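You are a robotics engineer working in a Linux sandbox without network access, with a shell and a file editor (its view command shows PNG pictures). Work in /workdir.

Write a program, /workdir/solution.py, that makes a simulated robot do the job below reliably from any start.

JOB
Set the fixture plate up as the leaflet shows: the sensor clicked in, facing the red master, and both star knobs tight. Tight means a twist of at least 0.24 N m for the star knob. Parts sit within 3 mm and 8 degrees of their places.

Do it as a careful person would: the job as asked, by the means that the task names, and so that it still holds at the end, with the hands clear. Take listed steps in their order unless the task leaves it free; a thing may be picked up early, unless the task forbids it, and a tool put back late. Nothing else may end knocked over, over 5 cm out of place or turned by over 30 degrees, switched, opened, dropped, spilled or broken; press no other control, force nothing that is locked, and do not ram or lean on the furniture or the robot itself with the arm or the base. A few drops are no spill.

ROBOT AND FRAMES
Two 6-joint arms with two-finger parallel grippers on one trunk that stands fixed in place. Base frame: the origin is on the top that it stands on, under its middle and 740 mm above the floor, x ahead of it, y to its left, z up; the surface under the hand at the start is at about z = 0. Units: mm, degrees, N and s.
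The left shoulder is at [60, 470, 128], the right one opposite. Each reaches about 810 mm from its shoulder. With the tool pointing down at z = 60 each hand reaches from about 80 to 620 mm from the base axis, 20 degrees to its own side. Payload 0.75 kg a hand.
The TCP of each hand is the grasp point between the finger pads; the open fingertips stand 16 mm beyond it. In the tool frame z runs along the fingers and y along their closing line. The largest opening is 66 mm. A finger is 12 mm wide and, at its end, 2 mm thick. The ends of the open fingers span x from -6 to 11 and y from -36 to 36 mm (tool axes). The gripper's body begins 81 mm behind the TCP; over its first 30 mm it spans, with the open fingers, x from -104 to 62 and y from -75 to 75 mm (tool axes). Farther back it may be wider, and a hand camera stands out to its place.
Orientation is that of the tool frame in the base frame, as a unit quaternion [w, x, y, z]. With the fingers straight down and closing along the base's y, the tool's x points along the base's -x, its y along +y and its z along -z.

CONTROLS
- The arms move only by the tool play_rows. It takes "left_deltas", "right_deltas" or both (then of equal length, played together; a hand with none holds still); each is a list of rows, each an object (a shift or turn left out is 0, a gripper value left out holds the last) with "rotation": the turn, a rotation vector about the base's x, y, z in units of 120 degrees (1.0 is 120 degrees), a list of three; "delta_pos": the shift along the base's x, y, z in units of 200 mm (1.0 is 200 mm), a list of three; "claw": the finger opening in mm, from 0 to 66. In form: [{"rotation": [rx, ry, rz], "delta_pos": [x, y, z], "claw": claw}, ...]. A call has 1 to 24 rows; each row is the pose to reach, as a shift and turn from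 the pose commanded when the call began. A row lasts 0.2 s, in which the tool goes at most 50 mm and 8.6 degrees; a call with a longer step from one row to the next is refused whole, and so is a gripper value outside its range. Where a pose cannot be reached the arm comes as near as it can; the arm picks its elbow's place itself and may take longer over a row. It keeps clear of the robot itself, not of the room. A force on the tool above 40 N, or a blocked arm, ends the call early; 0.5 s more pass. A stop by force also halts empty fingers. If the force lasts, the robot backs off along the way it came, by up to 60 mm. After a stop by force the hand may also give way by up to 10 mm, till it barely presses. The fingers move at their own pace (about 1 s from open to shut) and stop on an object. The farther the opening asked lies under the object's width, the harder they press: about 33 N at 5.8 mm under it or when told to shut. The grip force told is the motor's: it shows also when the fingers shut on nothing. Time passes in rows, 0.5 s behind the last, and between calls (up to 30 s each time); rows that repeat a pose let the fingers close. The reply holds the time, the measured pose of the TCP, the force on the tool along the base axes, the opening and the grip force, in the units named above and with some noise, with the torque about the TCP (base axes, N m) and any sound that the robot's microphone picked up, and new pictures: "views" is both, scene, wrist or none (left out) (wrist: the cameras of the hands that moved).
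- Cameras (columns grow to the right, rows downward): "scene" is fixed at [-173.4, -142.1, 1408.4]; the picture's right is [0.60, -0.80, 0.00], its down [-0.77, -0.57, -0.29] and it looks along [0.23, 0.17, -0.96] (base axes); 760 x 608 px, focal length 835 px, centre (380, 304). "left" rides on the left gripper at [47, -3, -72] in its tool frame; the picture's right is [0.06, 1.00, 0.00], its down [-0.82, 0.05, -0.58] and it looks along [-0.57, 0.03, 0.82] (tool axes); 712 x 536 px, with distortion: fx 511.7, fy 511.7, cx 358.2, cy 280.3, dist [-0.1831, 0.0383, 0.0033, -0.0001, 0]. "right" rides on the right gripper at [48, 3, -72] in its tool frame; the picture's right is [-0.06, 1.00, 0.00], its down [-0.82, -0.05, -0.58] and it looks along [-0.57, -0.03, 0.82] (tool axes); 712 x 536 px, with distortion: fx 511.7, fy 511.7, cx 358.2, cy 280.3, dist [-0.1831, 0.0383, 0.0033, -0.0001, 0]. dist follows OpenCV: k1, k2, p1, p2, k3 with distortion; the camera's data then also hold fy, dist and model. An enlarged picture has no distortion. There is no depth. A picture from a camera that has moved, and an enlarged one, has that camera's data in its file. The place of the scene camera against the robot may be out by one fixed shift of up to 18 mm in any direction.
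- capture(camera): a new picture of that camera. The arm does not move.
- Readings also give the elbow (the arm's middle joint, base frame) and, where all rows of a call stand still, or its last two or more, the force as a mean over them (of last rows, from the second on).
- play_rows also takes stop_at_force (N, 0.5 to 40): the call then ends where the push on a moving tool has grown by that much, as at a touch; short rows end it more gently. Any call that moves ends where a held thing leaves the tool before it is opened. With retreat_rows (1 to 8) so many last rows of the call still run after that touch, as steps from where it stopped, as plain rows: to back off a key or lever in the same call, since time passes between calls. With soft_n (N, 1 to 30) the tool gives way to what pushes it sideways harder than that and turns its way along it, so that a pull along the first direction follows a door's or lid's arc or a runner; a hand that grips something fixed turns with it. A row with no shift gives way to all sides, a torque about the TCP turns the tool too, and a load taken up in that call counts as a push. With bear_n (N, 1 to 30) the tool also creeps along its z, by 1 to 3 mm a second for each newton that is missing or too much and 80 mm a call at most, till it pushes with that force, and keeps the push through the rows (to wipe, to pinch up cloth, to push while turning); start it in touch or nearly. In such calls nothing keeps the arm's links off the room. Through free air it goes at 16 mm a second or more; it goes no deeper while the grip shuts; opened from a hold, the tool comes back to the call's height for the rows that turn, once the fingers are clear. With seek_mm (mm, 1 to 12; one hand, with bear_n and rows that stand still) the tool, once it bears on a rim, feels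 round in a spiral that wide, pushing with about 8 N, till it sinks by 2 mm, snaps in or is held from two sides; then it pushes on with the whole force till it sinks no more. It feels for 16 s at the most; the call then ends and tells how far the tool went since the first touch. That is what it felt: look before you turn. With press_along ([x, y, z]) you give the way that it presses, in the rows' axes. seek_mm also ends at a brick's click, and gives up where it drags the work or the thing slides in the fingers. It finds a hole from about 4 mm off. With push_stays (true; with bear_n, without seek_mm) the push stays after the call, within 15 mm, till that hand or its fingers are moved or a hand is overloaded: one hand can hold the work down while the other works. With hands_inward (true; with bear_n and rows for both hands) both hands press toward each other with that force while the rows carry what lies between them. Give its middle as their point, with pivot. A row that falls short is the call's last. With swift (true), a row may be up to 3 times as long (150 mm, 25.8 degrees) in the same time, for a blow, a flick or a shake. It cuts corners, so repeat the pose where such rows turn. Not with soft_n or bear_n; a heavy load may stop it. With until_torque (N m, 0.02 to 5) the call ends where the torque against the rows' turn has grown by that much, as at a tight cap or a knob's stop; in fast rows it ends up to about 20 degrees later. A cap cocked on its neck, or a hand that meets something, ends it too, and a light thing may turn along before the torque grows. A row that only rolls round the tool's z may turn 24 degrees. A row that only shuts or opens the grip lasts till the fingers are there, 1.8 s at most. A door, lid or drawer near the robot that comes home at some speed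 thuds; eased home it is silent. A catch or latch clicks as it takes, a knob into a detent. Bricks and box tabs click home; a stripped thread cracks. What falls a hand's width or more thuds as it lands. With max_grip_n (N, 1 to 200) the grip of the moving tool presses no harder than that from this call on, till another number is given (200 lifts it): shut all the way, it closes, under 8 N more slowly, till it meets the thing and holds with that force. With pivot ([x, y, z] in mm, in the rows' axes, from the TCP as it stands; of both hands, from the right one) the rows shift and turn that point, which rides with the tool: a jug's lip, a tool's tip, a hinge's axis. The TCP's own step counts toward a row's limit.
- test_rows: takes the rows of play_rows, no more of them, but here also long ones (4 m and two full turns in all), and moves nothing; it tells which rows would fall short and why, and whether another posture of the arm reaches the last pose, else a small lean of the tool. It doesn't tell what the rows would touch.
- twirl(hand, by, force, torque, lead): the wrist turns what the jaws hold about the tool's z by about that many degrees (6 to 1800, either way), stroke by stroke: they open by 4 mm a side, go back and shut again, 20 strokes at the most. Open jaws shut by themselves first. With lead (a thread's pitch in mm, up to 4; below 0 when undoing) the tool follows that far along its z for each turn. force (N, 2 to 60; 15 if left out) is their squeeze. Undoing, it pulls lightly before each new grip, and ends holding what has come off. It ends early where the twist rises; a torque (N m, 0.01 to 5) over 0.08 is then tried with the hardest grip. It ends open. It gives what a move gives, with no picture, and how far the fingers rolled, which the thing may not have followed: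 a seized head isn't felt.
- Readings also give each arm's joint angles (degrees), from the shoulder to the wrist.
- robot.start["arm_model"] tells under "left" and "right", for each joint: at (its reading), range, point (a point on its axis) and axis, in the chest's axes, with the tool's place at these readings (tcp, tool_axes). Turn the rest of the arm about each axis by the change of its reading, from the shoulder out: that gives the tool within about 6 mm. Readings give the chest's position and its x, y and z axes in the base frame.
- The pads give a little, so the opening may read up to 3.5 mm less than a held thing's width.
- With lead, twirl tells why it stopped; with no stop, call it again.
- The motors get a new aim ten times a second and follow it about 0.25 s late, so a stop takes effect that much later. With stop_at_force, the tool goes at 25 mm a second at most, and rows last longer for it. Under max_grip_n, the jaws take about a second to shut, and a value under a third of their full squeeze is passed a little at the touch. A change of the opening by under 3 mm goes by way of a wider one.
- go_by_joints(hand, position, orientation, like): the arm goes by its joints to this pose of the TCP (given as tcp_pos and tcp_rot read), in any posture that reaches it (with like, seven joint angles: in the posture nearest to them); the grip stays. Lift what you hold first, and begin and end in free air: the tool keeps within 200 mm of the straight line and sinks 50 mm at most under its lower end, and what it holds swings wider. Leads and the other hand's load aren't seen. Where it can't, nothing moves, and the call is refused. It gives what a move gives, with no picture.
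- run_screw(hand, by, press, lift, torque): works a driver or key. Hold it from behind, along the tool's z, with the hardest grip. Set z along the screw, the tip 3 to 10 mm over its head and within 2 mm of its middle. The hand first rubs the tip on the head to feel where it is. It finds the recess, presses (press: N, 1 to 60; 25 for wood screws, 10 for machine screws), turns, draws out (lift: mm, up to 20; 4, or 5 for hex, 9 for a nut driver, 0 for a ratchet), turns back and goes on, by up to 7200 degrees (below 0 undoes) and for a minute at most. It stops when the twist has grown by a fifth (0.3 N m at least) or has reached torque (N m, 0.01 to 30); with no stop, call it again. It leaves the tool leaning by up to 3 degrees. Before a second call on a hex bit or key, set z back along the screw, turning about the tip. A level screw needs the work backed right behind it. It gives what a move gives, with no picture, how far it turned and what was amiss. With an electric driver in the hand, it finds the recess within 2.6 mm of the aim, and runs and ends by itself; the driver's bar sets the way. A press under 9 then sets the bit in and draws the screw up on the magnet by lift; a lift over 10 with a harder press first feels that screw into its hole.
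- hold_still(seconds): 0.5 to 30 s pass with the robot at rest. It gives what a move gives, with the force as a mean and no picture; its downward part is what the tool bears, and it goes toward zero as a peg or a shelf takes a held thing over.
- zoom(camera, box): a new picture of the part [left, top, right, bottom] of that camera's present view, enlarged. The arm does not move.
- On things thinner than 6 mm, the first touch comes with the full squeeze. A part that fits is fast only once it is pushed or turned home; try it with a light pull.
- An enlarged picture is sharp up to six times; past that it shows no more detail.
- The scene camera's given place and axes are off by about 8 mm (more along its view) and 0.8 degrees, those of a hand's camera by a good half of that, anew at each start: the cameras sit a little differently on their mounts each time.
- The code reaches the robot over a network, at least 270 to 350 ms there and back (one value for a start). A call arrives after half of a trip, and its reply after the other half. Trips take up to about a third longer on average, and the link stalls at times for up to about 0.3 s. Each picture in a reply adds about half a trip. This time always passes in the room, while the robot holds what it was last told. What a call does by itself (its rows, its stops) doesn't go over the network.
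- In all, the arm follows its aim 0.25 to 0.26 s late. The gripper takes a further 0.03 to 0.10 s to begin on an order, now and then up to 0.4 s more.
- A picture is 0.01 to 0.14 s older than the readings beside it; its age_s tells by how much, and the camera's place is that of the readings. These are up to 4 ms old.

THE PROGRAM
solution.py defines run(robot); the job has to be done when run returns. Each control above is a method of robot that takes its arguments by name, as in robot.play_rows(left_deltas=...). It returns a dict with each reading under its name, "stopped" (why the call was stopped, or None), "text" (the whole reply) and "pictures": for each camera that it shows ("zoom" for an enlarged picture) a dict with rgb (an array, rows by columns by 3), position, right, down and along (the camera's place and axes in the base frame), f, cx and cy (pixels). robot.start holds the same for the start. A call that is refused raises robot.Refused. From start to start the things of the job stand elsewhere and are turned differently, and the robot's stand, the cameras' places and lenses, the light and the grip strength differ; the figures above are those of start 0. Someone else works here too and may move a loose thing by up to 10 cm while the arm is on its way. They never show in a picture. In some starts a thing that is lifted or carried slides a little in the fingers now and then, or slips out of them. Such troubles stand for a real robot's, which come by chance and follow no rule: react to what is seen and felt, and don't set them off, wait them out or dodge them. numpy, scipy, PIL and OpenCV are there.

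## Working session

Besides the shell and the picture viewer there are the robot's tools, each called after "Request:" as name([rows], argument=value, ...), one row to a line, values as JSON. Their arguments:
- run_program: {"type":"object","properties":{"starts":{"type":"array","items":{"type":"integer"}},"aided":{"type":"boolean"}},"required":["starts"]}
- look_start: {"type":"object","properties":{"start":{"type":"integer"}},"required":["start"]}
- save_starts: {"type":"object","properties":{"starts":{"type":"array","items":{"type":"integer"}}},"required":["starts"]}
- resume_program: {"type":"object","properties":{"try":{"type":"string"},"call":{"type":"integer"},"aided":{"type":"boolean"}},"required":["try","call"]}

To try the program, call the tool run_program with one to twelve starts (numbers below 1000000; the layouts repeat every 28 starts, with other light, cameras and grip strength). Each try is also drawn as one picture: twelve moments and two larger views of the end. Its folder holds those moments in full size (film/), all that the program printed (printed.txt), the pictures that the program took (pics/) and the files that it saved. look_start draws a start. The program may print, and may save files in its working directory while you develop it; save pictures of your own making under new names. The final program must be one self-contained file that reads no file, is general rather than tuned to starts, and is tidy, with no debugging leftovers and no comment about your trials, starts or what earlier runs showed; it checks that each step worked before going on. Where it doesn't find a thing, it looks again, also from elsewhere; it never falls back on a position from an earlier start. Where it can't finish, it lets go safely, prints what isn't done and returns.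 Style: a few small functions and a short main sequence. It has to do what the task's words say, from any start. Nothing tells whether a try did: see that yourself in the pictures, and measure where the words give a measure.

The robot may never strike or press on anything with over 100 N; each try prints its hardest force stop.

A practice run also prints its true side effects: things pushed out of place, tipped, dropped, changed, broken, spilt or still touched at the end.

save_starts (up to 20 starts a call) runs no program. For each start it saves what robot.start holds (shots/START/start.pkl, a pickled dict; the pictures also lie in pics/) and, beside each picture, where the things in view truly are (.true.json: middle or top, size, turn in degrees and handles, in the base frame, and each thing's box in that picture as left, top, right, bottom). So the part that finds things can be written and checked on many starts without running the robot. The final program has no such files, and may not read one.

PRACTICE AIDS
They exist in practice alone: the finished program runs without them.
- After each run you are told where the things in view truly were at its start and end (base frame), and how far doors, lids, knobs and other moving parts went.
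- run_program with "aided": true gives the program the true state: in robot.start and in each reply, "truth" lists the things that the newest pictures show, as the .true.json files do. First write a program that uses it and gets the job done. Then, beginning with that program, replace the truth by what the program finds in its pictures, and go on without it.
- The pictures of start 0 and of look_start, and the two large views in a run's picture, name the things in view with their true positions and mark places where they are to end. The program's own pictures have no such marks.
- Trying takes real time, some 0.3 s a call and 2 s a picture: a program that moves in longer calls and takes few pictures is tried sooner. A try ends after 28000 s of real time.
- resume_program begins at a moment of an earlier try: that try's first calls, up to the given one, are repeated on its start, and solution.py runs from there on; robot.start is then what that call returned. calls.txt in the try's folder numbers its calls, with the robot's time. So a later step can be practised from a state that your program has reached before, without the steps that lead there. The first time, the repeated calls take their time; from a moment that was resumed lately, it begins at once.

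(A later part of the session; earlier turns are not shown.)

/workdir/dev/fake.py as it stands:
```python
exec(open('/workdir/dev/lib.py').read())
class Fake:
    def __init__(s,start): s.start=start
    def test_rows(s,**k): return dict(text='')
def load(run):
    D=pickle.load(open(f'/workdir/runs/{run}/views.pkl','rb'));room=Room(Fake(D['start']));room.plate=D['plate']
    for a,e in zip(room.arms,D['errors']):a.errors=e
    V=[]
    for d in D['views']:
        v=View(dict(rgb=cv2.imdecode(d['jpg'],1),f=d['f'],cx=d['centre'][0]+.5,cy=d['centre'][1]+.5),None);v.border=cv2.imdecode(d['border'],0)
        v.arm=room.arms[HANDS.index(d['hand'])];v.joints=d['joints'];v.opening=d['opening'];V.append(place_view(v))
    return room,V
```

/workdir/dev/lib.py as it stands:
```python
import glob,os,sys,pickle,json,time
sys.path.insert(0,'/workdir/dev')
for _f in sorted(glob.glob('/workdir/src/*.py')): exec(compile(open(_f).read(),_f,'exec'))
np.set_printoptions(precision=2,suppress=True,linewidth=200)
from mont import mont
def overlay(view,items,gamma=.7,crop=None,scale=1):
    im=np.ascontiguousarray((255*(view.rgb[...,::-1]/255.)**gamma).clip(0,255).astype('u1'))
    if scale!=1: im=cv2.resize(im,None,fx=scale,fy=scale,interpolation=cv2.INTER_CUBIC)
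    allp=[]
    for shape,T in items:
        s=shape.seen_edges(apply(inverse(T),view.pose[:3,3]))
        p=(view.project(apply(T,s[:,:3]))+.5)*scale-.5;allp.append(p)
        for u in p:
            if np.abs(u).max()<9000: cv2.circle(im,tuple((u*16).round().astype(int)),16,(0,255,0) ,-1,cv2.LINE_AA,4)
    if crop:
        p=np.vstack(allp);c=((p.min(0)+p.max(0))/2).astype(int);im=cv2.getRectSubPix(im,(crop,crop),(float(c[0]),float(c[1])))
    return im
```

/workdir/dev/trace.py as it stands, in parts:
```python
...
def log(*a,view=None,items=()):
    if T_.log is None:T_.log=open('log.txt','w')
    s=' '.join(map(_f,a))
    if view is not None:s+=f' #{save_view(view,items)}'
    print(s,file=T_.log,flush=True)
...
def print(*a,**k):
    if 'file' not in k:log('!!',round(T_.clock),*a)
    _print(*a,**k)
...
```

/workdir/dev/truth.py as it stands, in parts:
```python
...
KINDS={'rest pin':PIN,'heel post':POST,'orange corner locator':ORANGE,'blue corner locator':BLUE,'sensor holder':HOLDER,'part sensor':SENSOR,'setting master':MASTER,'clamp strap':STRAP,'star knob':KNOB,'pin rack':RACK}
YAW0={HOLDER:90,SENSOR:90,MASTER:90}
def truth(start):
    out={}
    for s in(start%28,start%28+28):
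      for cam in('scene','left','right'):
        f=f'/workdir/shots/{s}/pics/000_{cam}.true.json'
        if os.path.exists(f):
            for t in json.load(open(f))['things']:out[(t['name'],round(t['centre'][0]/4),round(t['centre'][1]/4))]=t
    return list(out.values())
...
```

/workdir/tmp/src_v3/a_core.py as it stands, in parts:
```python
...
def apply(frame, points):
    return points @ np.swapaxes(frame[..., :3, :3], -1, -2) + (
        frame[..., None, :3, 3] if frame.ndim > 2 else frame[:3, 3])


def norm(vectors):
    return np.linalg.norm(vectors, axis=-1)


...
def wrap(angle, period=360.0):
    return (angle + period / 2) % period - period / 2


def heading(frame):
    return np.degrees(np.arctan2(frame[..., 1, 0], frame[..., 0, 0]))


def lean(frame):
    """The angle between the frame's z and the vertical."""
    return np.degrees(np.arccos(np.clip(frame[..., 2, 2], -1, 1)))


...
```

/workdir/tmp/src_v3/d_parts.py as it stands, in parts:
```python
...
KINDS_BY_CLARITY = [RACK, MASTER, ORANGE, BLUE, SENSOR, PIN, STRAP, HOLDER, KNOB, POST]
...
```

```bash
cd /workdir && cat > tmp/t2.py <<'EOF'
exec(open('dev/truth.py').read())
NAME={k.name:k for k in KINDS_BY_CLARITY}
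for r in sorted(glob.glob('runs/022_*')):
    P=pickle.load(open(r+'/parts.pkl','rb')) if '57' in r else [(n,T) for n,T,i in pickle.load(open(r+'/s01.pkl','rb'))['parts']]
    T=truth(int(r.split('start')[1]));out=[]
    for n,W in P:
        k=NAME[n];ts=[t for t in T if KINDS.get(t['name']) is k];m=apply(W,k.shape.middle)
        if not ts:continue
        t=min(ts,key=lambda t:norm(m-t['centre']));yaw=wrap(heading(W)-YAW0.get(k,0)-t['yaw'],360/k.turns)
        if norm(m-t['centre'])>22 or abs(lean(W)-t['tilt'])>5 or abs(yaw)>9 and k.turns<20 and t['tilt']<5:out.append(f"{n.split()[-1]} {m.round()} d{norm(m-t['centre']):.0f} yaw{yaw:.0f} lean{lean(W):.0f}/{t['tilt']}")
    print(r[-7:],*out,sep=' | ')
EOF
python3 tmp/t2.py
```

```text
start56
start57
start58
start59 | post [242. 217.  11.] d6 yaw3 lean101/78
start60
start61
start62
start63
start64
start69
start70
start74
```

Request:
run_program(starts=[84,85,86,87,88,89,90,91,92,97,98,102])

```text
start 84: the program ran to its end; ended at 2466 s after 1983 calls; force stops 0; side effects: none; picture: runs/023_start84/film.png
truly, at the start (base frame, mm): rest pin middle [171.0, 34.0, 12.0], turned 150.0 degrees; rest pin middle [300.0, 328.0, 12.0], turned -37.0 degrees; rest pin middle [421.0, 122.0, 12.0], turned 123.0 degrees; heel post middle [144.0, 332.0, 27.0], turned -8.0 degrees; heel post middle [217.0, 62.0, 27.0], turned 45.0 degrees; orange corner locator middle [365.0, 232.0, 12.0], turned -130.0 degrees; blue corner locator middle [437.0, -42.0, 12.0], turned -150.0 degrees; blue corner locator middle [403.0, 315.0, 12.0], turned 99.0 degrees; blue corner locator middle [470.0, 85.0, 12.0], turned -4.0 degrees; sensor holder middle [219.0, 493.0, 14.0], turned 94.0 degrees; setting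 master middle [224.0, -361.0, 26.0], turned 18.0 degrees; clamp strap middle [197.0, -159.0, 6.0], turned -86.0 degrees; clamp strap middle [92.0, -111.0, 6.0], turned -46.0 degrees; part sensor middle [252.0, 429.0, 21.0], turned -165.0 degrees; star knob middle [267.0, -183.0, 13.0], turned 6.0 degrees; pin rack middle [230.0, 290.0, 9.0], turned -90.0 degrees
truly, at the end (base frame, mm): heel post middle [300.0, -102.0, 48.0], turned 75.0 degrees; heel post middle [300.0, 102.0, 48.0], turned 117.0 degrees; orange corner locator middle [264.0, 52.0, 44.0], turned -89.0 degrees; blue corner locator middle [337.0, -52.0, 44.0], turned 90.0 degrees; blue corner locator middle [337.0, 52.0, 44.0], turned -180.0 degrees; blue corner locator middle [263.0, -52.0, 44.0], turned 0.0 degrees; sensor holder middle [362.0, 0.0, 46.0], turned -90.0 degrees; setting master middle [301.0, 1.0, 70.0], turned -90.0 degrees; clamp strap middle [299.0, -74.0, 70.0], turned 93.0 degrees; clamp strap middle [300.0, 74.0, 70.0], turned -90.0 degrees; part sensor middle [362.0, 0.0, 59.0], turned -91.0 degrees; star knob middle [300.0, -72.0, 88.0], turned -133.0 degrees; star knob middle [103.0, 0.0, 13.0], turned 121.0 degrees; pin rack middle [230.0, 290.0, 9.0], turned -90.0 degrees
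Step 2: the orange corner locator is not seen where it was.
Step 7: the clamp strap has left the right hand.
Stopped: too much has gone wrong.
Not done: star knob.

start 85: the program ran to its end; ended at 1390 s after 649 calls; force stops 5, the hardest at 47 N; side effects: none; picture: runs/023_start85/film.png
truly, at the start (base frame, mm): rest pin middle [312.0, 152.0, 12.0], turned -72.0 degrees; rest pin middle [302.0, 236.0, 12.0], turned -27.0 degrees; rest pin middle [311.0, 114.0, 12.0], turned 124.0 degrees; heel post middle [176.0, 192.0, 27.0], turned -150.0 degrees; heel post middle [407.0, 317.0, 27.0], turned -117.0 degrees; orange corner locator middle [358.0, 203.0, 12.0], turned -88.0 degrees; blue corner locator middle [430.0, 171.0, 12.0], turned 92.0 degrees; blue corner locator middle [173.0, 301.0, 12.0], turned 97.0 degrees; blue corner locator middle [161.0, -57.0, 12.0], turned -136.0 degrees; sensor holder middle [249.0, 368.0, 14.0], turned 128.0 degrees; setting master middle [351.0, -465.0, 26.0], turned -40.0 degrees; clamp strap middle [249.0, -324.0, 6.0], turned -92.0 degrees; clamp strap middle [152.0, -265.0, 6.0], turned -50.0 degrees; part sensor middle [145.0, 99.0, 21.0], turned -124.0 degrees; star knob middle [194.0, -191.0, 13.0], turned -70.0 degrees; star knob middle [392.0, -249.0, 13.0], turned -28.0 degrees
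truly, at the end (base frame, mm): rest pin middle [324.0, -58.0, 32.0], turned 60.0 degrees; rest pin middle [276.0, -58.0, 32.0], turned -105.0 degrees; rest pin middle [300.0, -142.0, 32.0], turned -1.0 degrees; heel post middle [176.0, 192.0, 27.0], turned -150.0 degrees; heel post middle [407.0, 317.0, 27.0], turned -117.0 degrees; orange corner locator middle [263.0, -48.0, 44.0], turned -90.0 degrees; blue corner locator middle [337.0, -49.0, 44.0], turned 180.0 degrees; blue corner locator middle [264.0, -151.0, 44.0], turned 0.0 degrees; blue corner locator middle [336.0, -152.0, 44.0], turned 90.0 degrees; sensor holder middle [324.0, 105.0, 14.0], turned 0.0 degrees; setting master middle [351.0, -465.0, 26.0], turned -40.0 degrees; clamp strap middle [249.0, -324.0, 6.0], turned -92.0 degrees; clamp strap middle [152.0, -265.0, 6.0], turned -50.0 degrees; part sensor middle [145.0, 99.0, 21.0], turned -124.0 degrees; star knob middle [194.0, -191.0, 13.0], turned -70.0 degrees; star knob middle [392.0, -249.0, 13.0], turned -28.0 degrees
Step 1: the left arm was stopped: stopped in row 6 (left hand): the force on the tool passed its limit at 40 N (the readings are from after the stop); the commanded pose is now the measured one.
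Step 1: the left arm was stopped: stopped in row 3 (left hand): the force on the tool passed its limit at 47 N (the readings are from after the stop); the commanded pose is now the measured one.
Step 1: the left arm was stopped: stopped in row 3 (left hand): the force on the tool passed its limit at 40 N (the readings are from after the stop); the commanded pose is now the measured one.
Step 1: the left arm was stopped: stopped in row 3 (left hand): the force on the tool passed its limit at 40 N (the readings are from after the stop); the commanded pose is now the measured one.
Step 1: the left arm was stopped: stopped in row 6 (left hand): the force on the tool passed its limit at 40 N (the readings are from after the stop); the commanded pose is now the measured one.
Step 2: the left arm finds no way to [ 250. -135.   87.].
Step 3: the left arm finds no way to [359. -90.  86.].
Step 3: the left arm finds no way to [359. -91.  85.].
Step 3: the left arm finds no way to [359. -89.  86.].
Step 3: the left arm finds no way to [359. -89.  87.].
Step 3: the left arm finds no way to [359. -90.  87.].
Step 3: the left arm finds no way to [359. -90.  87.].
Step 3: the left arm finds no way to [359. -90.  88.].
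Step 3: the left arm finds no way to [359. -90.  86.].
Step 3: the left arm finds no way to [359. -90.  86.].
Stopped: too much has gone wrong.
Not done: sensor holder, sensor, heel post, heel post, master, clamp strap, clamp strap, star knob, star knob.

start 86: the program ran to its end; ended at 533 s after 224 calls; force stops 0; side effects: fx corner0 is still touched; picture: runs/023_start86/film.png
truly, at the start (base frame, mm): rest pin middle [214.0, 24.0, 12.0], turned 87.0 degrees; rest pin middle [276.0, 403.0, 12.0], turned 21.0 degrees; rest pin middle [314.0, 355.0, 12.0], turned 103.0 degrees; heel post middle [342.0, 424.0, 27.0], turned 159.0 degrees; heel post middle [395.0, 217.0, 27.0], turned 71.0 degrees; orange corner locator middle [109.0, 360.0, 12.0], turned 180.0 degrees; blue corner locator middle [80.0, 211.0, 12.0], turned 129.0 degrees; blue corner locator middle [110.0, 28.0, 12.0], turned -149.0 degrees; blue corner locator middle [405.0, 359.0, 12.0], turned 54.0 degrees; sensor holder middle [441.0, 256.0, 14.0], turned 179.0 degrees; setting master middle [68.0, -308.0, 26.0], turned 0.0 degrees; clamp strap middle [164.0, -207.0, 6.0], turned -142.0 degrees; clamp strap middle [445.0, -348.0, 6.0], turned -90.0 degrees; part sensor middle [427.0, -44.0, 21.0], turned -132.0 degrees; star knob middle [361.0, -179.0, 13.0], turned -130.0 degrees; star knob middle [413.0, 64.0, 13.0], turned 169.0 degrees
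truly, at the end (base frame, mm): rest pin middle [300.0, -42.0, 32.0], turned 163.0 degrees; rest pin middle [276.0, 42.0, 32.0], turned -97.0 degrees; rest pin middle [324.0, 42.0, 32.0], turned 15.0 degrees; heel post middle [342.0, 424.0, 27.0], turned 159.0 degrees; heel post middle [395.0, 217.0, 27.0], turned 71.0 degrees; orange corner locator middle [165.0, -55.0, 20.0], turned 110.0 degrees; blue corner locator middle [80.0, 211.0, 12.0], turned 129.0 degrees; blue corner locator middle [110.0, 28.0, 12.0], turned -149.0 degrees; blue corner locator middle [405.0, 359.0, 12.0], turned 54.0 degrees; sensor holder middle [441.0, 256.0, 14.0], turned 179.0 degrees; setting master middle [68.0, -308.0, 26.0], turned 0.0 degrees; clamp strap middle [164.0, -207.0, 6.0], turned -142.0 degrees; clamp strap middle [445.0, -348.0, 6.0], turned -90.0 degrees; part sensor middle [427.0, -44.0, 21.0], turned -132.0 degrees; star knob middle [361.0, -179.0, 13.0], turned -130.0 degrees; star knob middle [413.0, 64.0, 13.0], turned 169.0 degrees
Step 2: the orange corner locator does not sit in the fingers as it was taken.
Step 2: the left arm finds no way to [ 53. 113.  48.].
Step 2: the left arm finds no way to [ 53. 113.  48.].
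Step 2: the left arm finds no way to [ 53. 113.  48.].
Step 2: the left arm finds no way to [ 53. 113.  48.].
Step 2: the left arm finds no way to [ 53. 113.  48.].
Step 2: the left arm finds no way to [ 53. 113.  48.].
Step 2: the left arm finds no way to [ 53. 113.  48.].
Step 2: the left arm finds no way to [ 53. 113.  48.].
Step 2: the left arm finds no way to [ 53. 113.  48.].
Step 2: the left arm finds no way to [ 53. 113.  48.].
Step 2: the left arm finds no way to [ 53. 113.  48.].
Step 2: the left arm finds no way to [ 53. 113.  48.].
Step 2: the left arm finds no way to [ 53. 113.  48.].
Step 2: the left arm finds no way to [ 53. 113.  48.].
Step 2: the left arm finds no way to [ 53. 113.  48.].
Step 2: the left arm finds no way to [ 53. 113.  48.].
Stopped: too much has gone wrong.
Clearing the hands: the left arm finds no way to [ 53. 113.  48.].
Not done: orange corner locator, blue corner locator, blue corner locator, blue corner locator, sensor holder, sensor, heel post, heel post, master, clamp strap, clamp strap, star knob, star knob.

start 87: the program ran to its end; ended at 2956 s after 2376 calls; force stops 0; side effects: none; picture: runs/023_start87/film.png
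truly, at the start (base frame, mm): rest pin middle [409.0, 198.0, 12.0], turned -130.0 degrees; rest pin middle [192.0, 488.0, 12.0], turned -101.0 degrees; rest pin middle [153.0, 55.0, 12.0], turned -104.0 degrees; heel post middle [242.0, 211.0, 12.0], turned 7.0 degrees; heel post middle [205.0, 112.0, 27.0], turned 118.0 degrees; orange corner locator middle [105.0, 78.0, 12.0], turned -142.0 degrees; blue corner locator middle [459.0, 5.0, 12.0], turned 124.0 degrees; blue corner locator middle [343.0, 323.0, 12.0], turned 137.0 degrees; blue corner locator middle [405.0, 483.0, 12.0], turned 119.0 degrees; sensor holder middle [76.0, 325.0, 14.0], turned -33.0 degrees; setting master middle [523.0, -201.0, 26.0], turned 144.0 degrees; clamp strap middle [268.0, -131.0, 6.0], turned 6.0 degrees; clamp strap middle [223.0, -319.0, 6.0], turned -96.0 degrees; part sensor middle [294.0, 210.0, 21.0], turned -95.0 degrees; star knob middle [394.0, -151.0, 13.0], turned 51.0 degrees; star knob middle [26.0, -238.0, 13.0], turned -101.0 degrees
truly, at the end (base frame, mm): rest pin middle [324.0, 92.0, 32.0], turned 141.0 degrees; rest pin middle [276.0, 92.0, 32.0], turned -71.0 degrees; rest pin middle [300.0, 8.0, 32.0], turned -28.0 degrees; heel post middle [300.0, -52.0, 48.0], turned 98.0 degrees; heel post middle [300.0, 152.0, 48.0], turned -165.0 degrees; orange corner locator middle [263.0, 102.0, 44.0], turned -90.0 degrees; blue corner locator middle [337.0, 102.0, 44.0], turned -180.0 degrees; blue corner locator middle [263.0, -2.0, 44.0], turned 0.0 degrees; blue corner locator middle [337.0, -2.0, 44.0], turned 90.0 degrees; sensor holder middle [362.0, 50.0, 46.0], turned -90.0 degrees; setting master middle [299.0, 49.0, 70.0], turned -90.0 degrees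; clamp strap middle [300.0, -24.0, 70.0], turned 90.0 degrees; clamp strap middle [301.0, 124.0, 70.0], turned -90.0 degrees; part sensor middle [362.0, 50.0, 59.0], turned -90.0 degrees; star knob middle [106.0, -2.0, 13.0], turned -159.0 degrees; star knob middle [300.0, -22.0, 88.0], turned 110.0 degrees
Step 1: the rest pin has slid too far in the fingers.
Step 1: the rest pin is not seen where it was.
Step 1: the rest pin has slid too far in the fingers.
Step 1: the rest pin has slid too far in the fingers.
Step 1: the rest pin has slid too far in the fingers.
Step 1: the rest pin does not go in.
Step 1: the rest pin is not seen where it was.
Stopped: too much has gone wrong.
Not done: star knob.

start 88: the program ran to its end; ended at 1712 s after 702 calls; force stops 0; side effects: none; picture: runs/023_start88/film.png
truly, at the start (base frame, mm): rest pin middle [267.0, 113.0, 12.0], turned 128.0 degrees; rest pin middle [76.0, -30.0, 12.0], turned 32.0 degrees; rest pin middle [166.0, -63.0, 12.0], turned 66.0 degrees; heel post middle [45.0, 251.0, 27.0], turned 55.0 degrees; heel post middle [29.0, 116.0, 27.0], turned -128.0 degrees; orange corner locator middle [140.0, 87.0, 12.0], turned -129.0 degrees; blue corner locator middle [254.0, 254.0, 12.0], turned 117.0 degrees; blue corner locator middle [345.0, 345.0, 12.0], turned -9.0 degrees; blue corner locator middle [250.0, 188.0, 12.0], turned -174.0 degrees; sensor holder middle [385.0, 195.0, 14.0], turned 97.0 degrees; setting master middle [367.0, -376.0, 26.0], turned -61.0 degrees; clamp strap middle [103.0, -160.0, 6.0], turned -105.0 degrees; clamp strap middle [377.0, -193.0, 6.0], turned -115.0 degrees; part sensor middle [469.0, 292.0, 21.0], turned 115.0 degrees; star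 knob middle [-5.0, -186.0, 13.0], turned 156.0 degrees; star knob middle [218.0, -407.0, 13.0], turned 150.0 degrees
truly, at the end (base frame, mm): rest pin middle [274.0, -8.0, 32.0], turned 41.0 degrees; rest pin middle [226.0, -8.0, 32.0], turned -76.0 degrees; rest pin middle [250.0, -92.0, 32.0], turned 43.0 degrees; heel post middle [250.0, -152.0, 48.0], turned 137.0 degrees; heel post middle [250.0, 52.0, 48.0], turned -84.0 degrees; orange corner locator middle [214.0, 2.0, 44.0], turned -90.0 degrees; blue corner locator middle [213.0, -101.0, 44.0], turned 0.0 degrees; blue corner locator middle [287.0, 2.0, 44.0], turned -180.0 degrees; blue corner locator middle [287.0, -102.0, 44.0], turned 90.0 degrees; sensor holder middle [312.0, -50.0, 46.0], turned -90.0 degrees; setting master middle [251.0, -49.0, 70.0], turned -90.0 degrees; clamp strap middle [251.0, 25.0, 70.0], turned -90.0 degrees; clamp strap middle [250.0, -123.0, 70.0], turned 89.0 degrees; part sensor middle [312.0, -50.0, 59.0], turned -90.0 degrees; star knob middle [250.0, 22.0, 88.0], turned -11.0 degrees; star knob middle [250.0, -122.0, 88.0], turned -23.0 degrees
Step 1: the rest pin is not seen where it was.
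Step 4: the sensor does not go in.
The fixture is set up.

start 89: the program ran to its end; ended at 1643 s after 710 calls; force stops 0; side effects: none; picture: runs/023_start89/film.png
truly, at the start (base frame, mm): rest pin middle [290.0, 129.0, 12.0], turned -8.0 degrees; rest pin middle [426.0, 76.0, 12.0], turned 77.0 degrees; rest pin middle [167.0, -116.0, 12.0], turned -100.0 degrees; heel post middle [222.0, 71.0, 13.0], turned 50.0 degrees; heel post middle [282.0, 286.0, 27.0], turned 65.0 degrees; orange corner locator middle [150.0, -3.0, 12.0], turned -35.0 degrees; blue corner locator middle [422.0, -106.0, 12.0], turned 69.0 degrees; blue corner locator middle [420.0, 152.0, 12.0], turned -7.0 degrees; blue corner locator middle [435.0, 22.0, 12.0], turned 165.0 degrees; sensor holder middle [124.0, 340.0, 14.0], turned -95.0 degrees; setting master middle [410.0, -331.0, 26.0], turned -28.0 degrees; clamp strap middle [245.0, -474.0, 6.0], turned -29.0 degrees; clamp strap middle [275.0, -300.0, 6.0], turned 152.0 degrees; part sensor middle [304.0, 93.0, 21.0], turned -91.0 degrees; star knob middle [176.0, -335.0, 13.0], turned 34.0 degrees; star knob middle [117.0, -169.0, 13.0], turned 174.0 degrees
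truly, at the end (base frame, mm): heel post middle [300.0, -202.0, 48.0], turned 118.0 degrees; heel post middle [300.0, 2.0, 48.0], turned 141.0 degrees; orange corner locator middle [263.0, -48.0, 44.0], turned -90.0 degrees; blue corner locator middle [337.0, -151.0, 44.0], turned 90.0 degrees; blue corner locator middle [337.0, -48.0, 44.0], turned -180.0 degrees; blue corner locator middle [264.0, -151.0, 44.0], turned 0.0 degrees; sensor holder middle [362.0, -100.0, 46.0], turned -90.0 degrees; setting master middle [301.0, -99.0, 70.0], turned -90.0 degrees; clamp strap middle [299.0, -173.0, 70.0], turned 93.0 degrees; clamp strap middle [301.0, -26.0, 70.0], turned -90.0 degrees; part sensor middle [362.0, -100.0, 59.0], turned -90.0 degrees; star knob middle [300.0, -172.0, 88.0], turned -138.0 degrees; star knob middle [300.0, -28.0, 88.0], turned 44.0 degrees; pin rack middle [230.0, 191.0, 9.0], turned -90.0 degrees
Step 8: the right arm was stopped: stopped in row 6 (right hand): the held thing left the tool; the commanded pose is now the measured one.
Step 8: the star knob lies otherwise than it seemed.
The fixture is set up.

start 90: the program ran to its end; ended at 1538 s after 654 calls; force stops 0; side effects: none; picture: runs/023_start90/film.png
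truly, at the start (base frame, mm): rest pin middle [219.0, 68.0, 12.0], turned 57.0 degrees; rest pin middle [399.0, 307.0, 12.0], turned -60.0 degrees; rest pin middle [457.0, 289.0, 12.0], turned 112.0 degrees; heel post middle [73.0, 98.0, 27.0], turned -15.0 degrees; heel post middle [277.0, 149.0, 27.0], turned 142.0 degrees; orange corner locator middle [236.0, 439.0, 12.0], turned -156.0 degrees; blue corner locator middle [207.0, 148.0, 12.0], turned -171.0 degrees; blue corner locator middle [386.0, 216.0, 12.0], turned 84.0 degrees; blue corner locator middle [467.0, 93.0, 12.0], turned -166.0 degrees; sensor holder middle [361.0, 415.0, 14.0], turned 69.0 degrees; setting master middle [410.0, -266.0, 26.0], turned -69.0 degrees; clamp strap middle [418.0, -145.0, 6.0], turned -132.0 degrees; clamp strap middle [279.0, -327.0, 6.0], turned 68.0 degrees; part sensor middle [405.0, 43.0, 21.0], turned 51.0 degrees; star knob middle [164.0, 91.0, 13.0], turned 108.0 degrees; star knob middle [409.0, -61.0, 13.0], turned 68.0 degrees
truly, at the end (base frame, mm): heel post middle [300.0, 102.0, 48.0], turned 59.0 degrees; heel post middle [300.0, -102.0, 48.0], turned 134.0 degrees; orange corner locator middle [263.0, 51.0, 44.0], turned -90.0 degrees; blue corner locator middle [337.0, -52.0, 44.0], turned 90.0 degrees; blue corner locator middle [337.0, 51.0, 44.0], turned 180.0 degrees; blue corner locator middle [264.0, -52.0, 44.0], turned 0.0 degrees; sensor holder middle [362.0, 0.0, 46.0], turned -90.0 degrees; setting master middle [301.0, 0.0, 70.0], turned -90.0 degrees; clamp strap middle [301.0, -74.0, 70.0], turned 90.0 degrees; clamp strap middle [300.0, 74.0, 70.0], turned -90.0 degrees; part sensor middle [362.0, 0.0, 59.0], turned -90.0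 degrees; star knob middle [300.0, 72.0, 88.0], turned 173.0 degrees; star knob middle [300.0, -72.0, 88.0], turned -70.0 degrees; pin rack middle [230.0, 290.0, 9.0], turned -90.0 degrees
Step 7: the clamp strap has left the right hand.
Step 7: the clamp strap has left the right hand.
The fixture is set up.

start 91: the program ran to its end; ended at 2130 s after 1815 calls; force stops 0; side effects: none; picture: runs/023_start91/film.png
truly, at the start (base frame, mm): rest pin middle [430.0, 320.0, 12.0], turned 154.0 degrees; rest pin middle [268.0, 187.0, 12.0], turned 15.0 degrees; rest pin middle [355.0, 448.0, 12.0], turned 172.0 degrees; heel post middle [216.0, 65.0, 27.0], turned 180.0 degrees; heel post middle [209.0, 144.0, 27.0], turned 160.0 degrees; orange corner locator middle [130.0, 122.0, 12.0], turned -48.0 degrees; blue corner locator middle [129.0, 27.0, 12.0], turned 97.0 degrees; blue corner locator middle [274.0, 434.0, 12.0], turned -61.0 degrees; blue corner locator middle [155.0, 267.0, 12.0], turned -143.0 degrees; sensor holder middle [320.0, 343.0, 14.0], turned -157.0 degrees; setting master middle [478.0, -282.0, 26.0], turned -76.0 degrees; clamp strap middle [114.0, -263.0, 6.0], turned -173.0 degrees; clamp strap middle [432.0, 95.0, 6.0], turned 51.0 degrees; part sensor middle [211.0, -12.0, 21.0], turned 132.0 degrees; star knob middle [198.0, -311.0, 13.0], turned -137.0 degrees; star knob middle [298.0, -248.0, 13.0], turned 88.0 degrees
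truly, at the end (base frame, mm): heel post middle [300.0, 102.0, 48.0], turned -106.0 degrees; heel post middle [300.0, -102.0, 48.0], turned -119.0 degrees; orange corner locator middle [264.0, 52.0, 44.0], turned -90.0 degrees; blue corner locator middle [263.0, -52.0, 44.0], turned 0.0 degrees; blue corner locator middle [336.0, -52.0, 44.0], turned 90.0 degrees; blue corner locator middle [337.0, 52.0, 44.0], turned 180.0 degrees; sensor holder middle [362.0, 0.0, 46.0], turned -90.0 degrees; setting master middle [300.0, 0.0, 70.0], turned -90.0 degrees; clamp strap middle [300.0, -74.0, 70.0], turned 90.0 degrees; clamp strap middle [300.0, 74.0, 70.0], turned -90.0 degrees; part sensor middle [362.0, 0.0, 59.0], turned -90.0 degrees; star knob middle [300.0, -72.0, 88.0], turned 48.0 degrees; star knob middle [109.0, -4.0, 13.0], turned 59.0 degrees; pin rack middle [230.0, 290.0, 9.0], turned -90.0 degrees
Stopped: too much has gone wrong.
Not done: star knob.

start 92: the program ran to its end; ended at 2067 s after 1019 calls; force stops 0; side effects: none; picture: runs/023_start92/film.png
truly, at the start (base frame, mm): rest pin middle [326.0, 75.0, 12.0], turned -138.0 degrees; rest pin middle [219.0, -40.0, 12.0], turned 137.0 degrees; rest pin middle [257.0, 59.0, 12.0], turned -140.0 degrees; heel post middle [345.0, 237.0, 27.0], turned -93.0 degrees; heel post middle [181.0, 314.0, 27.0], turned 168.0 degrees; orange corner locator middle [73.0, 144.0, 12.0], turned 124.0 degrees; blue corner locator middle [184.0, 41.0, 12.0], turned -154.0 degrees; blue corner locator middle [400.0, 389.0, 12.0], turned 113.0 degrees; blue corner locator middle [559.0, 173.0, 12.0], turned -17.0 degrees; sensor holder middle [390.0, 59.0, 14.0], turned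 16.0 degrees; setting master middle [402.0, -458.0, 26.0], turned 127.0 degrees; clamp strap middle [144.0, -221.0, 6.0], turned -83.0 degrees; clamp strap middle [103.0, -65.0, 6.0], turned -10.0 degrees; part sensor middle [124.0, 65.0, 21.0], turned 136.0 degrees; star knob middle [265.0, -406.0, 13.0], turned -157.0 degrees; star knob middle [182.0, -563.0, 13.0], turned -114.0 degrees
truly, at the end (base frame, mm): heel post middle [300.0, 2.0, 48.0], turned -18.0 degrees; heel post middle [300.0, -202.0, 48.0], turned -88.0 degrees; orange corner locator middle [264.0, -48.0, 44.0], turned -90.0 degrees; blue corner locator middle [263.0, -152.0, 44.0], turned 0.0 degrees; blue corner locator middle [336.0, -48.0, 44.0], turned -180.0 degrees; blue corner locator middle [337.0, -152.0, 44.0], turned 91.0 degrees; sensor holder middle [362.0, -100.0, 46.0], turned -90.0 degrees; setting master middle [300.0, -100.0, 70.0], turned -90.0 degrees; clamp strap middle [299.0, -26.0, 70.0], turned -93.0 degrees; clamp strap middle [300.0, -174.0, 70.0], turned 90.0 degrees; part sensor middle [362.0, -100.0, 59.0], turned -90.0 degrees; star knob middle [300.0, -28.0, 88.0], turned 57.0 degrees; star knob middle [300.0, -172.0, 88.0], turned 157.0 degrees; pin rack middle [230.0, 190.0, 9.0], turned -90.0 degrees; leaflet middle [591.0, -164.0, 133.0], turned -90.0 degrees
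Step 1: the rest pin has slid too far in the fingers.
The fixture is set up.

start 97: the program ran to its end; ended at 1483 s after 670 calls; force stops 0; side effects: none; picture: runs/023_start97/film.png
truly, at the start (base frame, mm): rest pin middle [377.0, 44.0, 12.0], turned -36.0 degrees; rest pin middle [193.0, 16.0, 12.0], turned 99.0 degrees; rest pin middle [395.0, 201.0, 12.0], turned -17.0 degrees; heel post middle [197.0, -52.0, 9.0], turned -124.0 degrees; heel post middle [64.0, 58.0, 27.0], turned 169.0 degrees; orange corner locator middle [304.0, 232.0, 12.0], turned 78.0 degrees; blue corner locator middle [281.0, 342.0, 12.0], turned -155.0 degrees; blue corner locator middle [106.0, 222.0, 12.0], turned -168.0 degrees; blue corner locator middle [128.0, 362.0, 12.0], turned -132.0 degrees; sensor holder middle [450.0, 207.0, 14.0], turned -154.0 degrees; setting master middle [408.0, -464.0, 26.0], turned 151.0 degrees; clamp strap middle [182.0, -289.0, 6.0], turned -57.0 degrees; clamp strap middle [203.0, -143.0, 6.0], turned 85.0 degrees; part sensor middle [149.0, -67.0, 7.0], turned 108.0 degrees; star knob middle [287.0, -251.0, 13.0], turned -44.0 degrees; star knob middle [452.0, -155.0, 13.0], turned 149.0 degrees
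truly, at the end (base frame, mm): rest pin middle [276.0, -58.0, 32.0], turned -44.0 degrees; rest pin middle [300.0, -142.0, 32.0], turned 179.0 degrees; rest pin middle [324.0, -58.0, 32.0], turned -76.0 degrees; heel post middle [300.0, -202.0, 48.0], turned -155.0 degrees; heel post middle [300.0, 2.0, 48.0], turned -74.0 degrees; orange corner locator middle [264.0, -48.0, 44.0], turned -90.0 degrees; blue corner locator middle [264.0, -152.0, 44.0], turned 0.0 degrees; blue corner locator middle [336.0, -48.0, 44.0], turned -180.0 degrees; blue corner locator middle [337.0, -152.0, 44.0], turned 90.0 degrees; sensor holder middle [362.0, -100.0, 46.0], turned -90.0 degrees; setting master middle [300.0, -99.0, 70.0], turned -90.0 degrees; clamp strap middle [300.0, -25.0, 70.0], turned -90.0 degrees; clamp strap middle [300.0, -173.0, 70.0], turned 91.0 degrees; part sensor middle [362.0, -100.0, 59.0], turned -90.0 degrees; star knob middle [300.0, -172.0, 88.0], turned 75.0 degrees; star knob middle [300.0, -28.0, 88.0], turned -71.0 degrees
Step 2: the fingers shut to 0.0 mm on the blue corner locator.
Step 2: the blue corner locator is not seen where it was.
The fixture is set up.

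start 98: the program ran to its end; ended at 2385 s after 1899 calls; force stops 0; side effects: none; picture: runs/023_start98/film.png
truly, at the start (base frame, mm): rest pin middle [428.0, 11.0, 12.0], turned 153.0 degrees; rest pin middle [392.0, 299.0, 12.0], turned -129.0 degrees; rest pin middle [287.0, 165.0, 12.0], turned 94.0 degrees; heel post middle [118.0, 175.0, 27.0], turned -84.0 degrees; heel post middle [185.0, 39.0, 27.0], turned 132.0 degrees; orange corner locator middle [419.0, 127.0, 12.0], turned 89.0 degrees; blue corner locator middle [419.0, 338.0, 12.0], turned 93.0 degrees; blue corner locator middle [249.0, 490.0, 12.0], turned 81.0 degrees; blue corner locator middle [463.0, 225.0, 12.0], turned -56.0 degrees; sensor holder middle [346.0, 492.0, 14.0], turned 162.0 degrees; setting master middle [428.0, -367.0, 26.0], turned 48.0 degrees; clamp strap middle [267.0, -177.0, 6.0], turned 147.0 degrees; clamp strap middle [274.0, -279.0, 6.0], turned 45.0 degrees; part sensor middle [463.0, 54.0, 21.0], turned -93.0 degrees; star knob middle [150.0, -15.0, 13.0], turned 134.0 degrees; star knob middle [236.0, -386.0, 13.0], turned -91.0 degrees
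truly, at the end (base frame, mm): rest pin middle [276.0, 42.0, 32.0], turned -32.0 degrees; rest pin middle [300.0, -42.0, 32.0], turned 16.0 degrees; rest pin middle [324.0, 42.0, 32.0], turned 3.0 degrees; heel post middle [300.0, 102.0, 48.0], turned -9.0 degrees; heel post middle [300.0, -102.0, 48.0], turned -150.0 degrees; orange corner locator middle [263.0, 52.0, 44.0], turned -90.0 degrees; blue corner locator middle [337.0, 52.0, 44.0], turned -180.0 degrees; blue corner locator middle [263.0, -52.0, 44.0], turned 0.0 degrees; blue corner locator middle [337.0, -52.0, 44.0], turned 90.0 degrees; sensor holder middle [362.0, 0.0, 46.0], turned -90.0 degrees; setting master middle [299.0, -1.0, 70.0], turned -90.0 degrees; clamp strap middle [300.0, 75.0, 70.0], turned -90.0 degrees; clamp strap middle [300.0, -73.0, 70.0], turned 91.0 degrees; part sensor middle [362.0, 0.0, 59.0], turned -90.0 degrees; star knob middle [300.0, -72.0, 88.0], turned -12.0 degrees; star knob middle [112.0, 1.0, 13.0], turned -120.0 degrees
Step 2: the blue corner locator is not seen in its seat.
Stopped: too much has gone wrong.
Not done: star knob.

start 102: the program ran to its end; ended at 2594 s after 2100 calls; force stops 0; side effects: none; picture: runs/023_start102/film.png
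truly, at the start (base frame, mm): rest pin middle [119.0, 283.0, 12.0], turned -114.0 degrees; rest pin middle [248.0, 265.0, 12.0], turned 138.0 degrees; rest pin middle [316.0, 236.0, 12.0], turned -44.0 degrees; heel post middle [72.0, 166.0, 27.0], turned -147.0 degrees; heel post middle [473.0, 312.0, 27.0], turned -35.0 degrees; orange corner locator middle [460.0, 424.0, 12.0], turned -11.0 degrees; blue corner locator middle [132.0, -60.0, 12.0], turned -49.0 degrees; blue corner locator middle [226.0, 545.0, 12.0], turned -69.0 degrees; blue corner locator middle [332.0, 255.0, 12.0], turned -32.0 degrees; sensor holder middle [275.0, 319.0, 14.0], turned -5.0 degrees; setting master middle [286.0, -330.0, 26.0], turned -23.0 degrees; clamp strap middle [352.0, -11.0, 6.0], turned -97.0 degrees; clamp strap middle [368.0, 98.0, 6.0], turned -50.0 degrees; part sensor middle [268.0, 457.0, 21.0], turned 3.0 degrees; star knob middle [28.0, -279.0, 13.0], turned 22.0 degrees; star knob middle [158.0, -166.0, 13.0], turned -116.0 degrees
truly, at the end (base frame, mm): heel post middle [250.0, -52.0, 48.0], turned -76.0 degrees; heel post middle [250.0, 152.0, 48.0], turned 15.0 degrees; orange corner locator middle [213.0, 102.0, 44.0], turned -90.0 degrees; blue corner locator middle [213.0, -2.0, 44.0], turned 0.0 degrees; blue corner locator middle [287.0, 102.0, 44.0], turned 180.0 degrees; blue corner locator middle [287.0, -2.0, 44.0], turned 90.0 degrees; sensor holder middle [312.0, 50.0, 46.0], turned -90.0 degrees; setting master middle [250.0, 51.0, 70.0], turned -90.0 degrees; clamp strap middle [250.0, -23.0, 70.0], turned 90.0 degrees; clamp strap middle [251.0, 123.0, 70.0], turned -90.0 degrees; part sensor middle [312.0, 50.0, 59.0], turned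 -90.0 degrees; star knob middle [250.0, -22.0, 88.0], turned -131.0 degrees; star knob middle [110.0, 2.0, 13.0], turned -121.0 degrees; pin rack middle [180.0, 340.0, 9.0], turned -90.0 degrees
Step 1: the rest pin has left the left hand.
Step 1: the fingers shut to 14.4 mm on the rest pin.
Stopped: too much has gone wrong.
Not done: star knob.
```

```bash
cd /workdir; cat > dev/lg.sh <<'EOF'
#!/bin/bash
# lg.sh run from to [width]: log lines between two sim times
awk -v a=$2 -v b=$3 '/^==|^!!/{t=$2} /^  [0-9]+ /{t=$1} t+0>=a && t+0<=b' /workdir/runs/$1/log.txt | grep -vE "alike|  may True" | sed "s/; the commanded pose is now the measured one//g; s/stops so far.*//; s/play_rows //; s/ None $//; s/'//g; s/stopped in row [0-9]* ([a-z]* hand): //g; s/the [a-z]* tool went since.*//" | cut -c1-${4:-170}
EOF
chmod +x dev/lg.sh; tail -qn1 runs/023_*/log.txt | cut -d' ' -f2,7,10 | tr '\n' ';'; echo; grep -E "^== .*knob" runs/023_start91/log.txt | head -6 | cut -c1-140; grep -c may runs/023_start91/log.txt; grep may runs/023_start91/log.txt | sed -n '1,6p;60,64p'
```

```text
2594 3903 351;2466 3863 309;1390 2184 214;532 1590 408;2956 4341 384;1712 2690 263;1642 2639 233;1538 2414 229;2129 3381 251;2067 3085 302;1482 2453 259;2385 3530 275;
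== 1061 star knob right final 0.05 [205.3 -308.2 0.0] 0 > [302.8 -66.6 76.0] 0 tilt 0 0 w 28
== 1219 star knob right STOP 6.10 [304.2 -242.7 0.0] 0 > [110.0 0.0 0.0] 0 tilt 0 0 w 28
== 1260 star knob right STOP 6.10 [109.9 0.0 0.0] 0 > [110.0 0.0 0.0] 0 tilt 0 0 w 28
== 1311 star knob right STOP 6.10 [110.0 -0.3 0.0] 0 > [110.0 0.0 0.0] 0 tilt 0 0 w 28
== 1358 star knob right STOP 6.10 [109.9 -0.7 0.0] 0 > [110.0 0.0 0.0] 0 tilt 0 0 w 28
== 1412 star knob right STOP 6.10 [109.5 1.1 0.0] 0 > [110.0 0.0 0.0] 0 tilt 0 0 w 28
823
  may True 0 44 [120.0 115.3 17.0] 43
  may True 0 99 [132.1 16.2 17.0] 43
  may True 0 180 [110.0 0.0 19.0] 37
  may False 0 -180 [109.9 0.0 19.0] 37
  may False 0 -180 [109.9 0.0 22.0] 37
  may False 0 -180 [109.9 0.0 25.0] 37
  may False 0 60 [110.0 -0.3 22.0] 37
  may False 0 120 [110.0 -0.3 22.0] 37
  may False 0 120 [110.0 -0.3 19.0] 37
  may False 0 -120 [110.0 -0.3 25.0] 37
  may False 0 60 [110.0 -0.3 25.0] 37
```

```bash
cd /workdir && dev/lg.sh 023_start85 200 480 200 | head -50
```

```text
== 274 rest pin left final 3.19 [299.4 237.3 12.0] 0 > [273.3 -55.6 32.0] 0 tilt 8 8 w 16
  sight 0.63 62 [0.4 0.2 -0.4] [-0.1 -0.0 0.4] #1
  sight 0.66 66 [0.1 -0.0 -0.6] [-0.1 0.0 0.4] #2
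  creep [-0.1 0.6 -0.1] [-0.0 -0.1 -0.2]
  took 14.30 14.30
  measure_load 0.64 34 [-0.3 -0.1 0.5] [0.2 0.1 -0.0] #3
  plate_in 0.71 181 [0.1 0.2 0.1] [-0.0 0.0 -0.0] #4
  creep [1.6 0.7 -0.2] [0.0 -0.2 0.0]
  347 {bear_n: 4} [1.9 0.4 11.8] [-1.0 -0.6 0.2] F [3.8 -6.8 5.6] w 14.30 q6 57.70
  364 {bear_n: 12, seek_mm: 3} [0.6 2.0 9.7] [-3.1 -1.9 -0.4] F [3.6 -5.2 8.3] w 14.20 q6 58.71 None 
  measure_load 0.60 34 [0.2 -0.7 1.0] [1.2 -0.8 0.0] #5
  plate_in 0.72 184 [0.1 -0.1 0.1] [-0.0 0.0 -0.1] #6
  creep [0.3 0.2 -1.9] [0.1 0.6 0.1]
  378 {bear_n: 4} [-0.5 -0.2 0.6] [-0.8 0.3 0.2] F [2.1 -3.6 8.4] w 14.20 q6 58.89
  381 {bear_n: 12} [-0.3 -0.7 0.7] [-1.2 0.0 0.3] F [1.5 -2.0 14.1] w 14.20 q6 58.94
  short [-5.1 4.4 -29.6] [2.9 1.4 -0.8] [-64.9 43.3 53.4 -8.0 80.2 59.2] 
  plate_in 0.64 275 [0.4 0.1 0.1] [-0.1 0.0 0.0] #7
  check_seated 0.61 42 [-0.4 -0.1 -0.1] [0.4 0.2 0.0] #8
== 386 rest pin left final 4.22 [308.0 116.9 12.0] 0 > [321.3 -55.6 32.0] 0 tilt 8 8 w 16
  sight 0.63 62 [0.4 -0.5 -0.1] [-0.1 0.0 -0.1] #9
  sight 0.64 65 [0.2 -0.0 -0.5] [-0.0 -0.1 0.0] #10
  creep [0.3 -0.1 0.2] [0.0 -0.2 0.3]
  took 14.80 14.80
  measure_load 0.60 37 [0.3 -0.4 -0.1] [0.4 0.3 0.0] #11
  plate_in 0.57 197 [-0.0 0.0 0.5] [-0.0 0.1 0.0] #12
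  creep [-0.3 0.2 -0.4] [0.2 0.2 0.0]
  429 {bear_n: 4} [0.7 -0.8 0.1] [-0.5 -0.3 0.1] F [2.0 -2.7 2.3] w 14.80 q6 -1.63
  432 {bear_n: 12} [1.1 -1.6 -2.4] [-1.2 -0.7 0.2] F [0.1 1.1 13.4] w 14.80 q6 -1.74
  436 {} [-4.2 4.0 3.2] [0.6 0.2 -0.6] F [2.5 -6.3 1.1] w 24.80 q6 -1.02 the force on the tool passed its limit at 40 N (the readings are from after the stop) 
!! 436 Step 1: the left arm was stopped: the force on the tool passed its limit at 40 N (the readings are from after the stop).
== 436 rest pin right final 3.69 [322.5 -57.6 30.2] 1 > [297.4 -139.6 32.0] 0 tilt 1 0 w 16
  449 {} F [-1.0 2.6 -3.4] w 26.20 q6 1.51 the force on the tool passed its limit at 47 N (the readings are from after the stop) 
!! 449 Step 1: the left arm was stopped: the force on the tool passed its limit at 47 N (the readings are from after the stop).
== 449 rest pin right final 3.69 [322.5 -57.6 30.2] 1 > [297.4 -139.6 32.0] 0 tilt 1 0 w 16
  462 {} F [1.5 -4.3 1.7] w 23.40 q6 2.21 the force on the tool passed its limit at 40 N (the readings are from after the stop) 
!! 462 Step 1: the left arm was stopped: the force on the tool passed its limit at 40 N (the readings are from after the stop).
== 462 rest pin right final 3.69 [322.5 -57.6 30.2] 1 > [297.4 -139.6 32.0] 0 tilt 1 0 w 16
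  476 {} F [0.2 0.5 2.5] w 23.40 q6 3.81 the force on the tool passed its limit at 40 N (the readings are from after the stop) 
!! 476 Step 1: the left arm was stopped: the force on the tool passed its limit at 40 N (the readings are from after the stop).
== 476 rest pin right final 3.69 [322.5 -57.6 30.2] 1 > [297.4 -139.6 32.0] 0 tilt 1 0 w 16
  sight 0.71 51 [-1.4 1.9 1.6] [0.9 0.5 0.2] #13
  sight 0.72 62 [0.3 -0.2 0.5] [-0.4 -0.6 -0.5] #14
  creep [-0.2 0.5 -2.1] [-0.6 0.3 -0.1]
  took 14.40 14.40
  measure_load 0.64 34 [0.5 0.5 0.3] [0.3 0.0 0.0] #15
  plate_in 0.67 294 [0.2 0.3 0.3] [-0.1 0.1 -0.0] #16
  creep [-1.0 -0.6 -1.4] [0.3 -0.2 0.2]
```

```bash
cd /workdir && grep -n "436\.\|449\.\|43[2-9]\.[0-9] s" runs/023_start85/calls.txt | cut -c1-260 | head; sed -n 160,164p runs/023_start85/calls.txt | cut -c1-300; cat dev/vw.py; python3 dev/vw.py 023_start85 0 2 0.8 12 13
```

```text
167:167 433.5 s play_rows
168:168 435.7 s play_rows
169:169 449.1 s play_rows
160 421.3 s play_rows
161 423.2 s play_rows
162 424.2 s play_rows
163 425.3 s play_rows
164 426.4 s play_rows
exec(open('/workdir/dev/lib.py').read())
NAME={k.name:k.shape for k in KINDS_BY_CLARITY};NAME['plate']=PLATE
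def getv(run,i):
    run=glob.glob(f'/workdir/runs/{run}*')[0] if not os.path.isdir(f'/workdir/runs/{run}') else f'/workdir/runs/{run}'
    D=pickle.load(open(f'{run}/v{i:03d}.pkl','rb'));v=View(dict(rgb=cv2.imread(f'{run}/v{i:03d}.png')[...,::-1],f=D['f'],cx=D['centre'][0]+.5,cy=D['centre'][1]+.5),D['pose'])
    v.blind=cv2.imdecode(D['blind'],0);v.arm=type('A',(),dict(wood=D['wood']));v.D=D;return v,[(NAME[n],T) for n,T in D['items']]
if __name__=='__main__':
    run,crop,cols,scale=sys.argv[1],int(sys.argv[2]),int(sys.argv[3]),float(sys.argv[4]);ims=[]
    for i in sys.argv[5:]:
        v,it=getv(run,int(i));ims.append(overlay(v,it,.8,crop if it and crop else None))
    mont(ims,cols,'/workdir/tmp/m.png',scale,sys.argv[5:])
```

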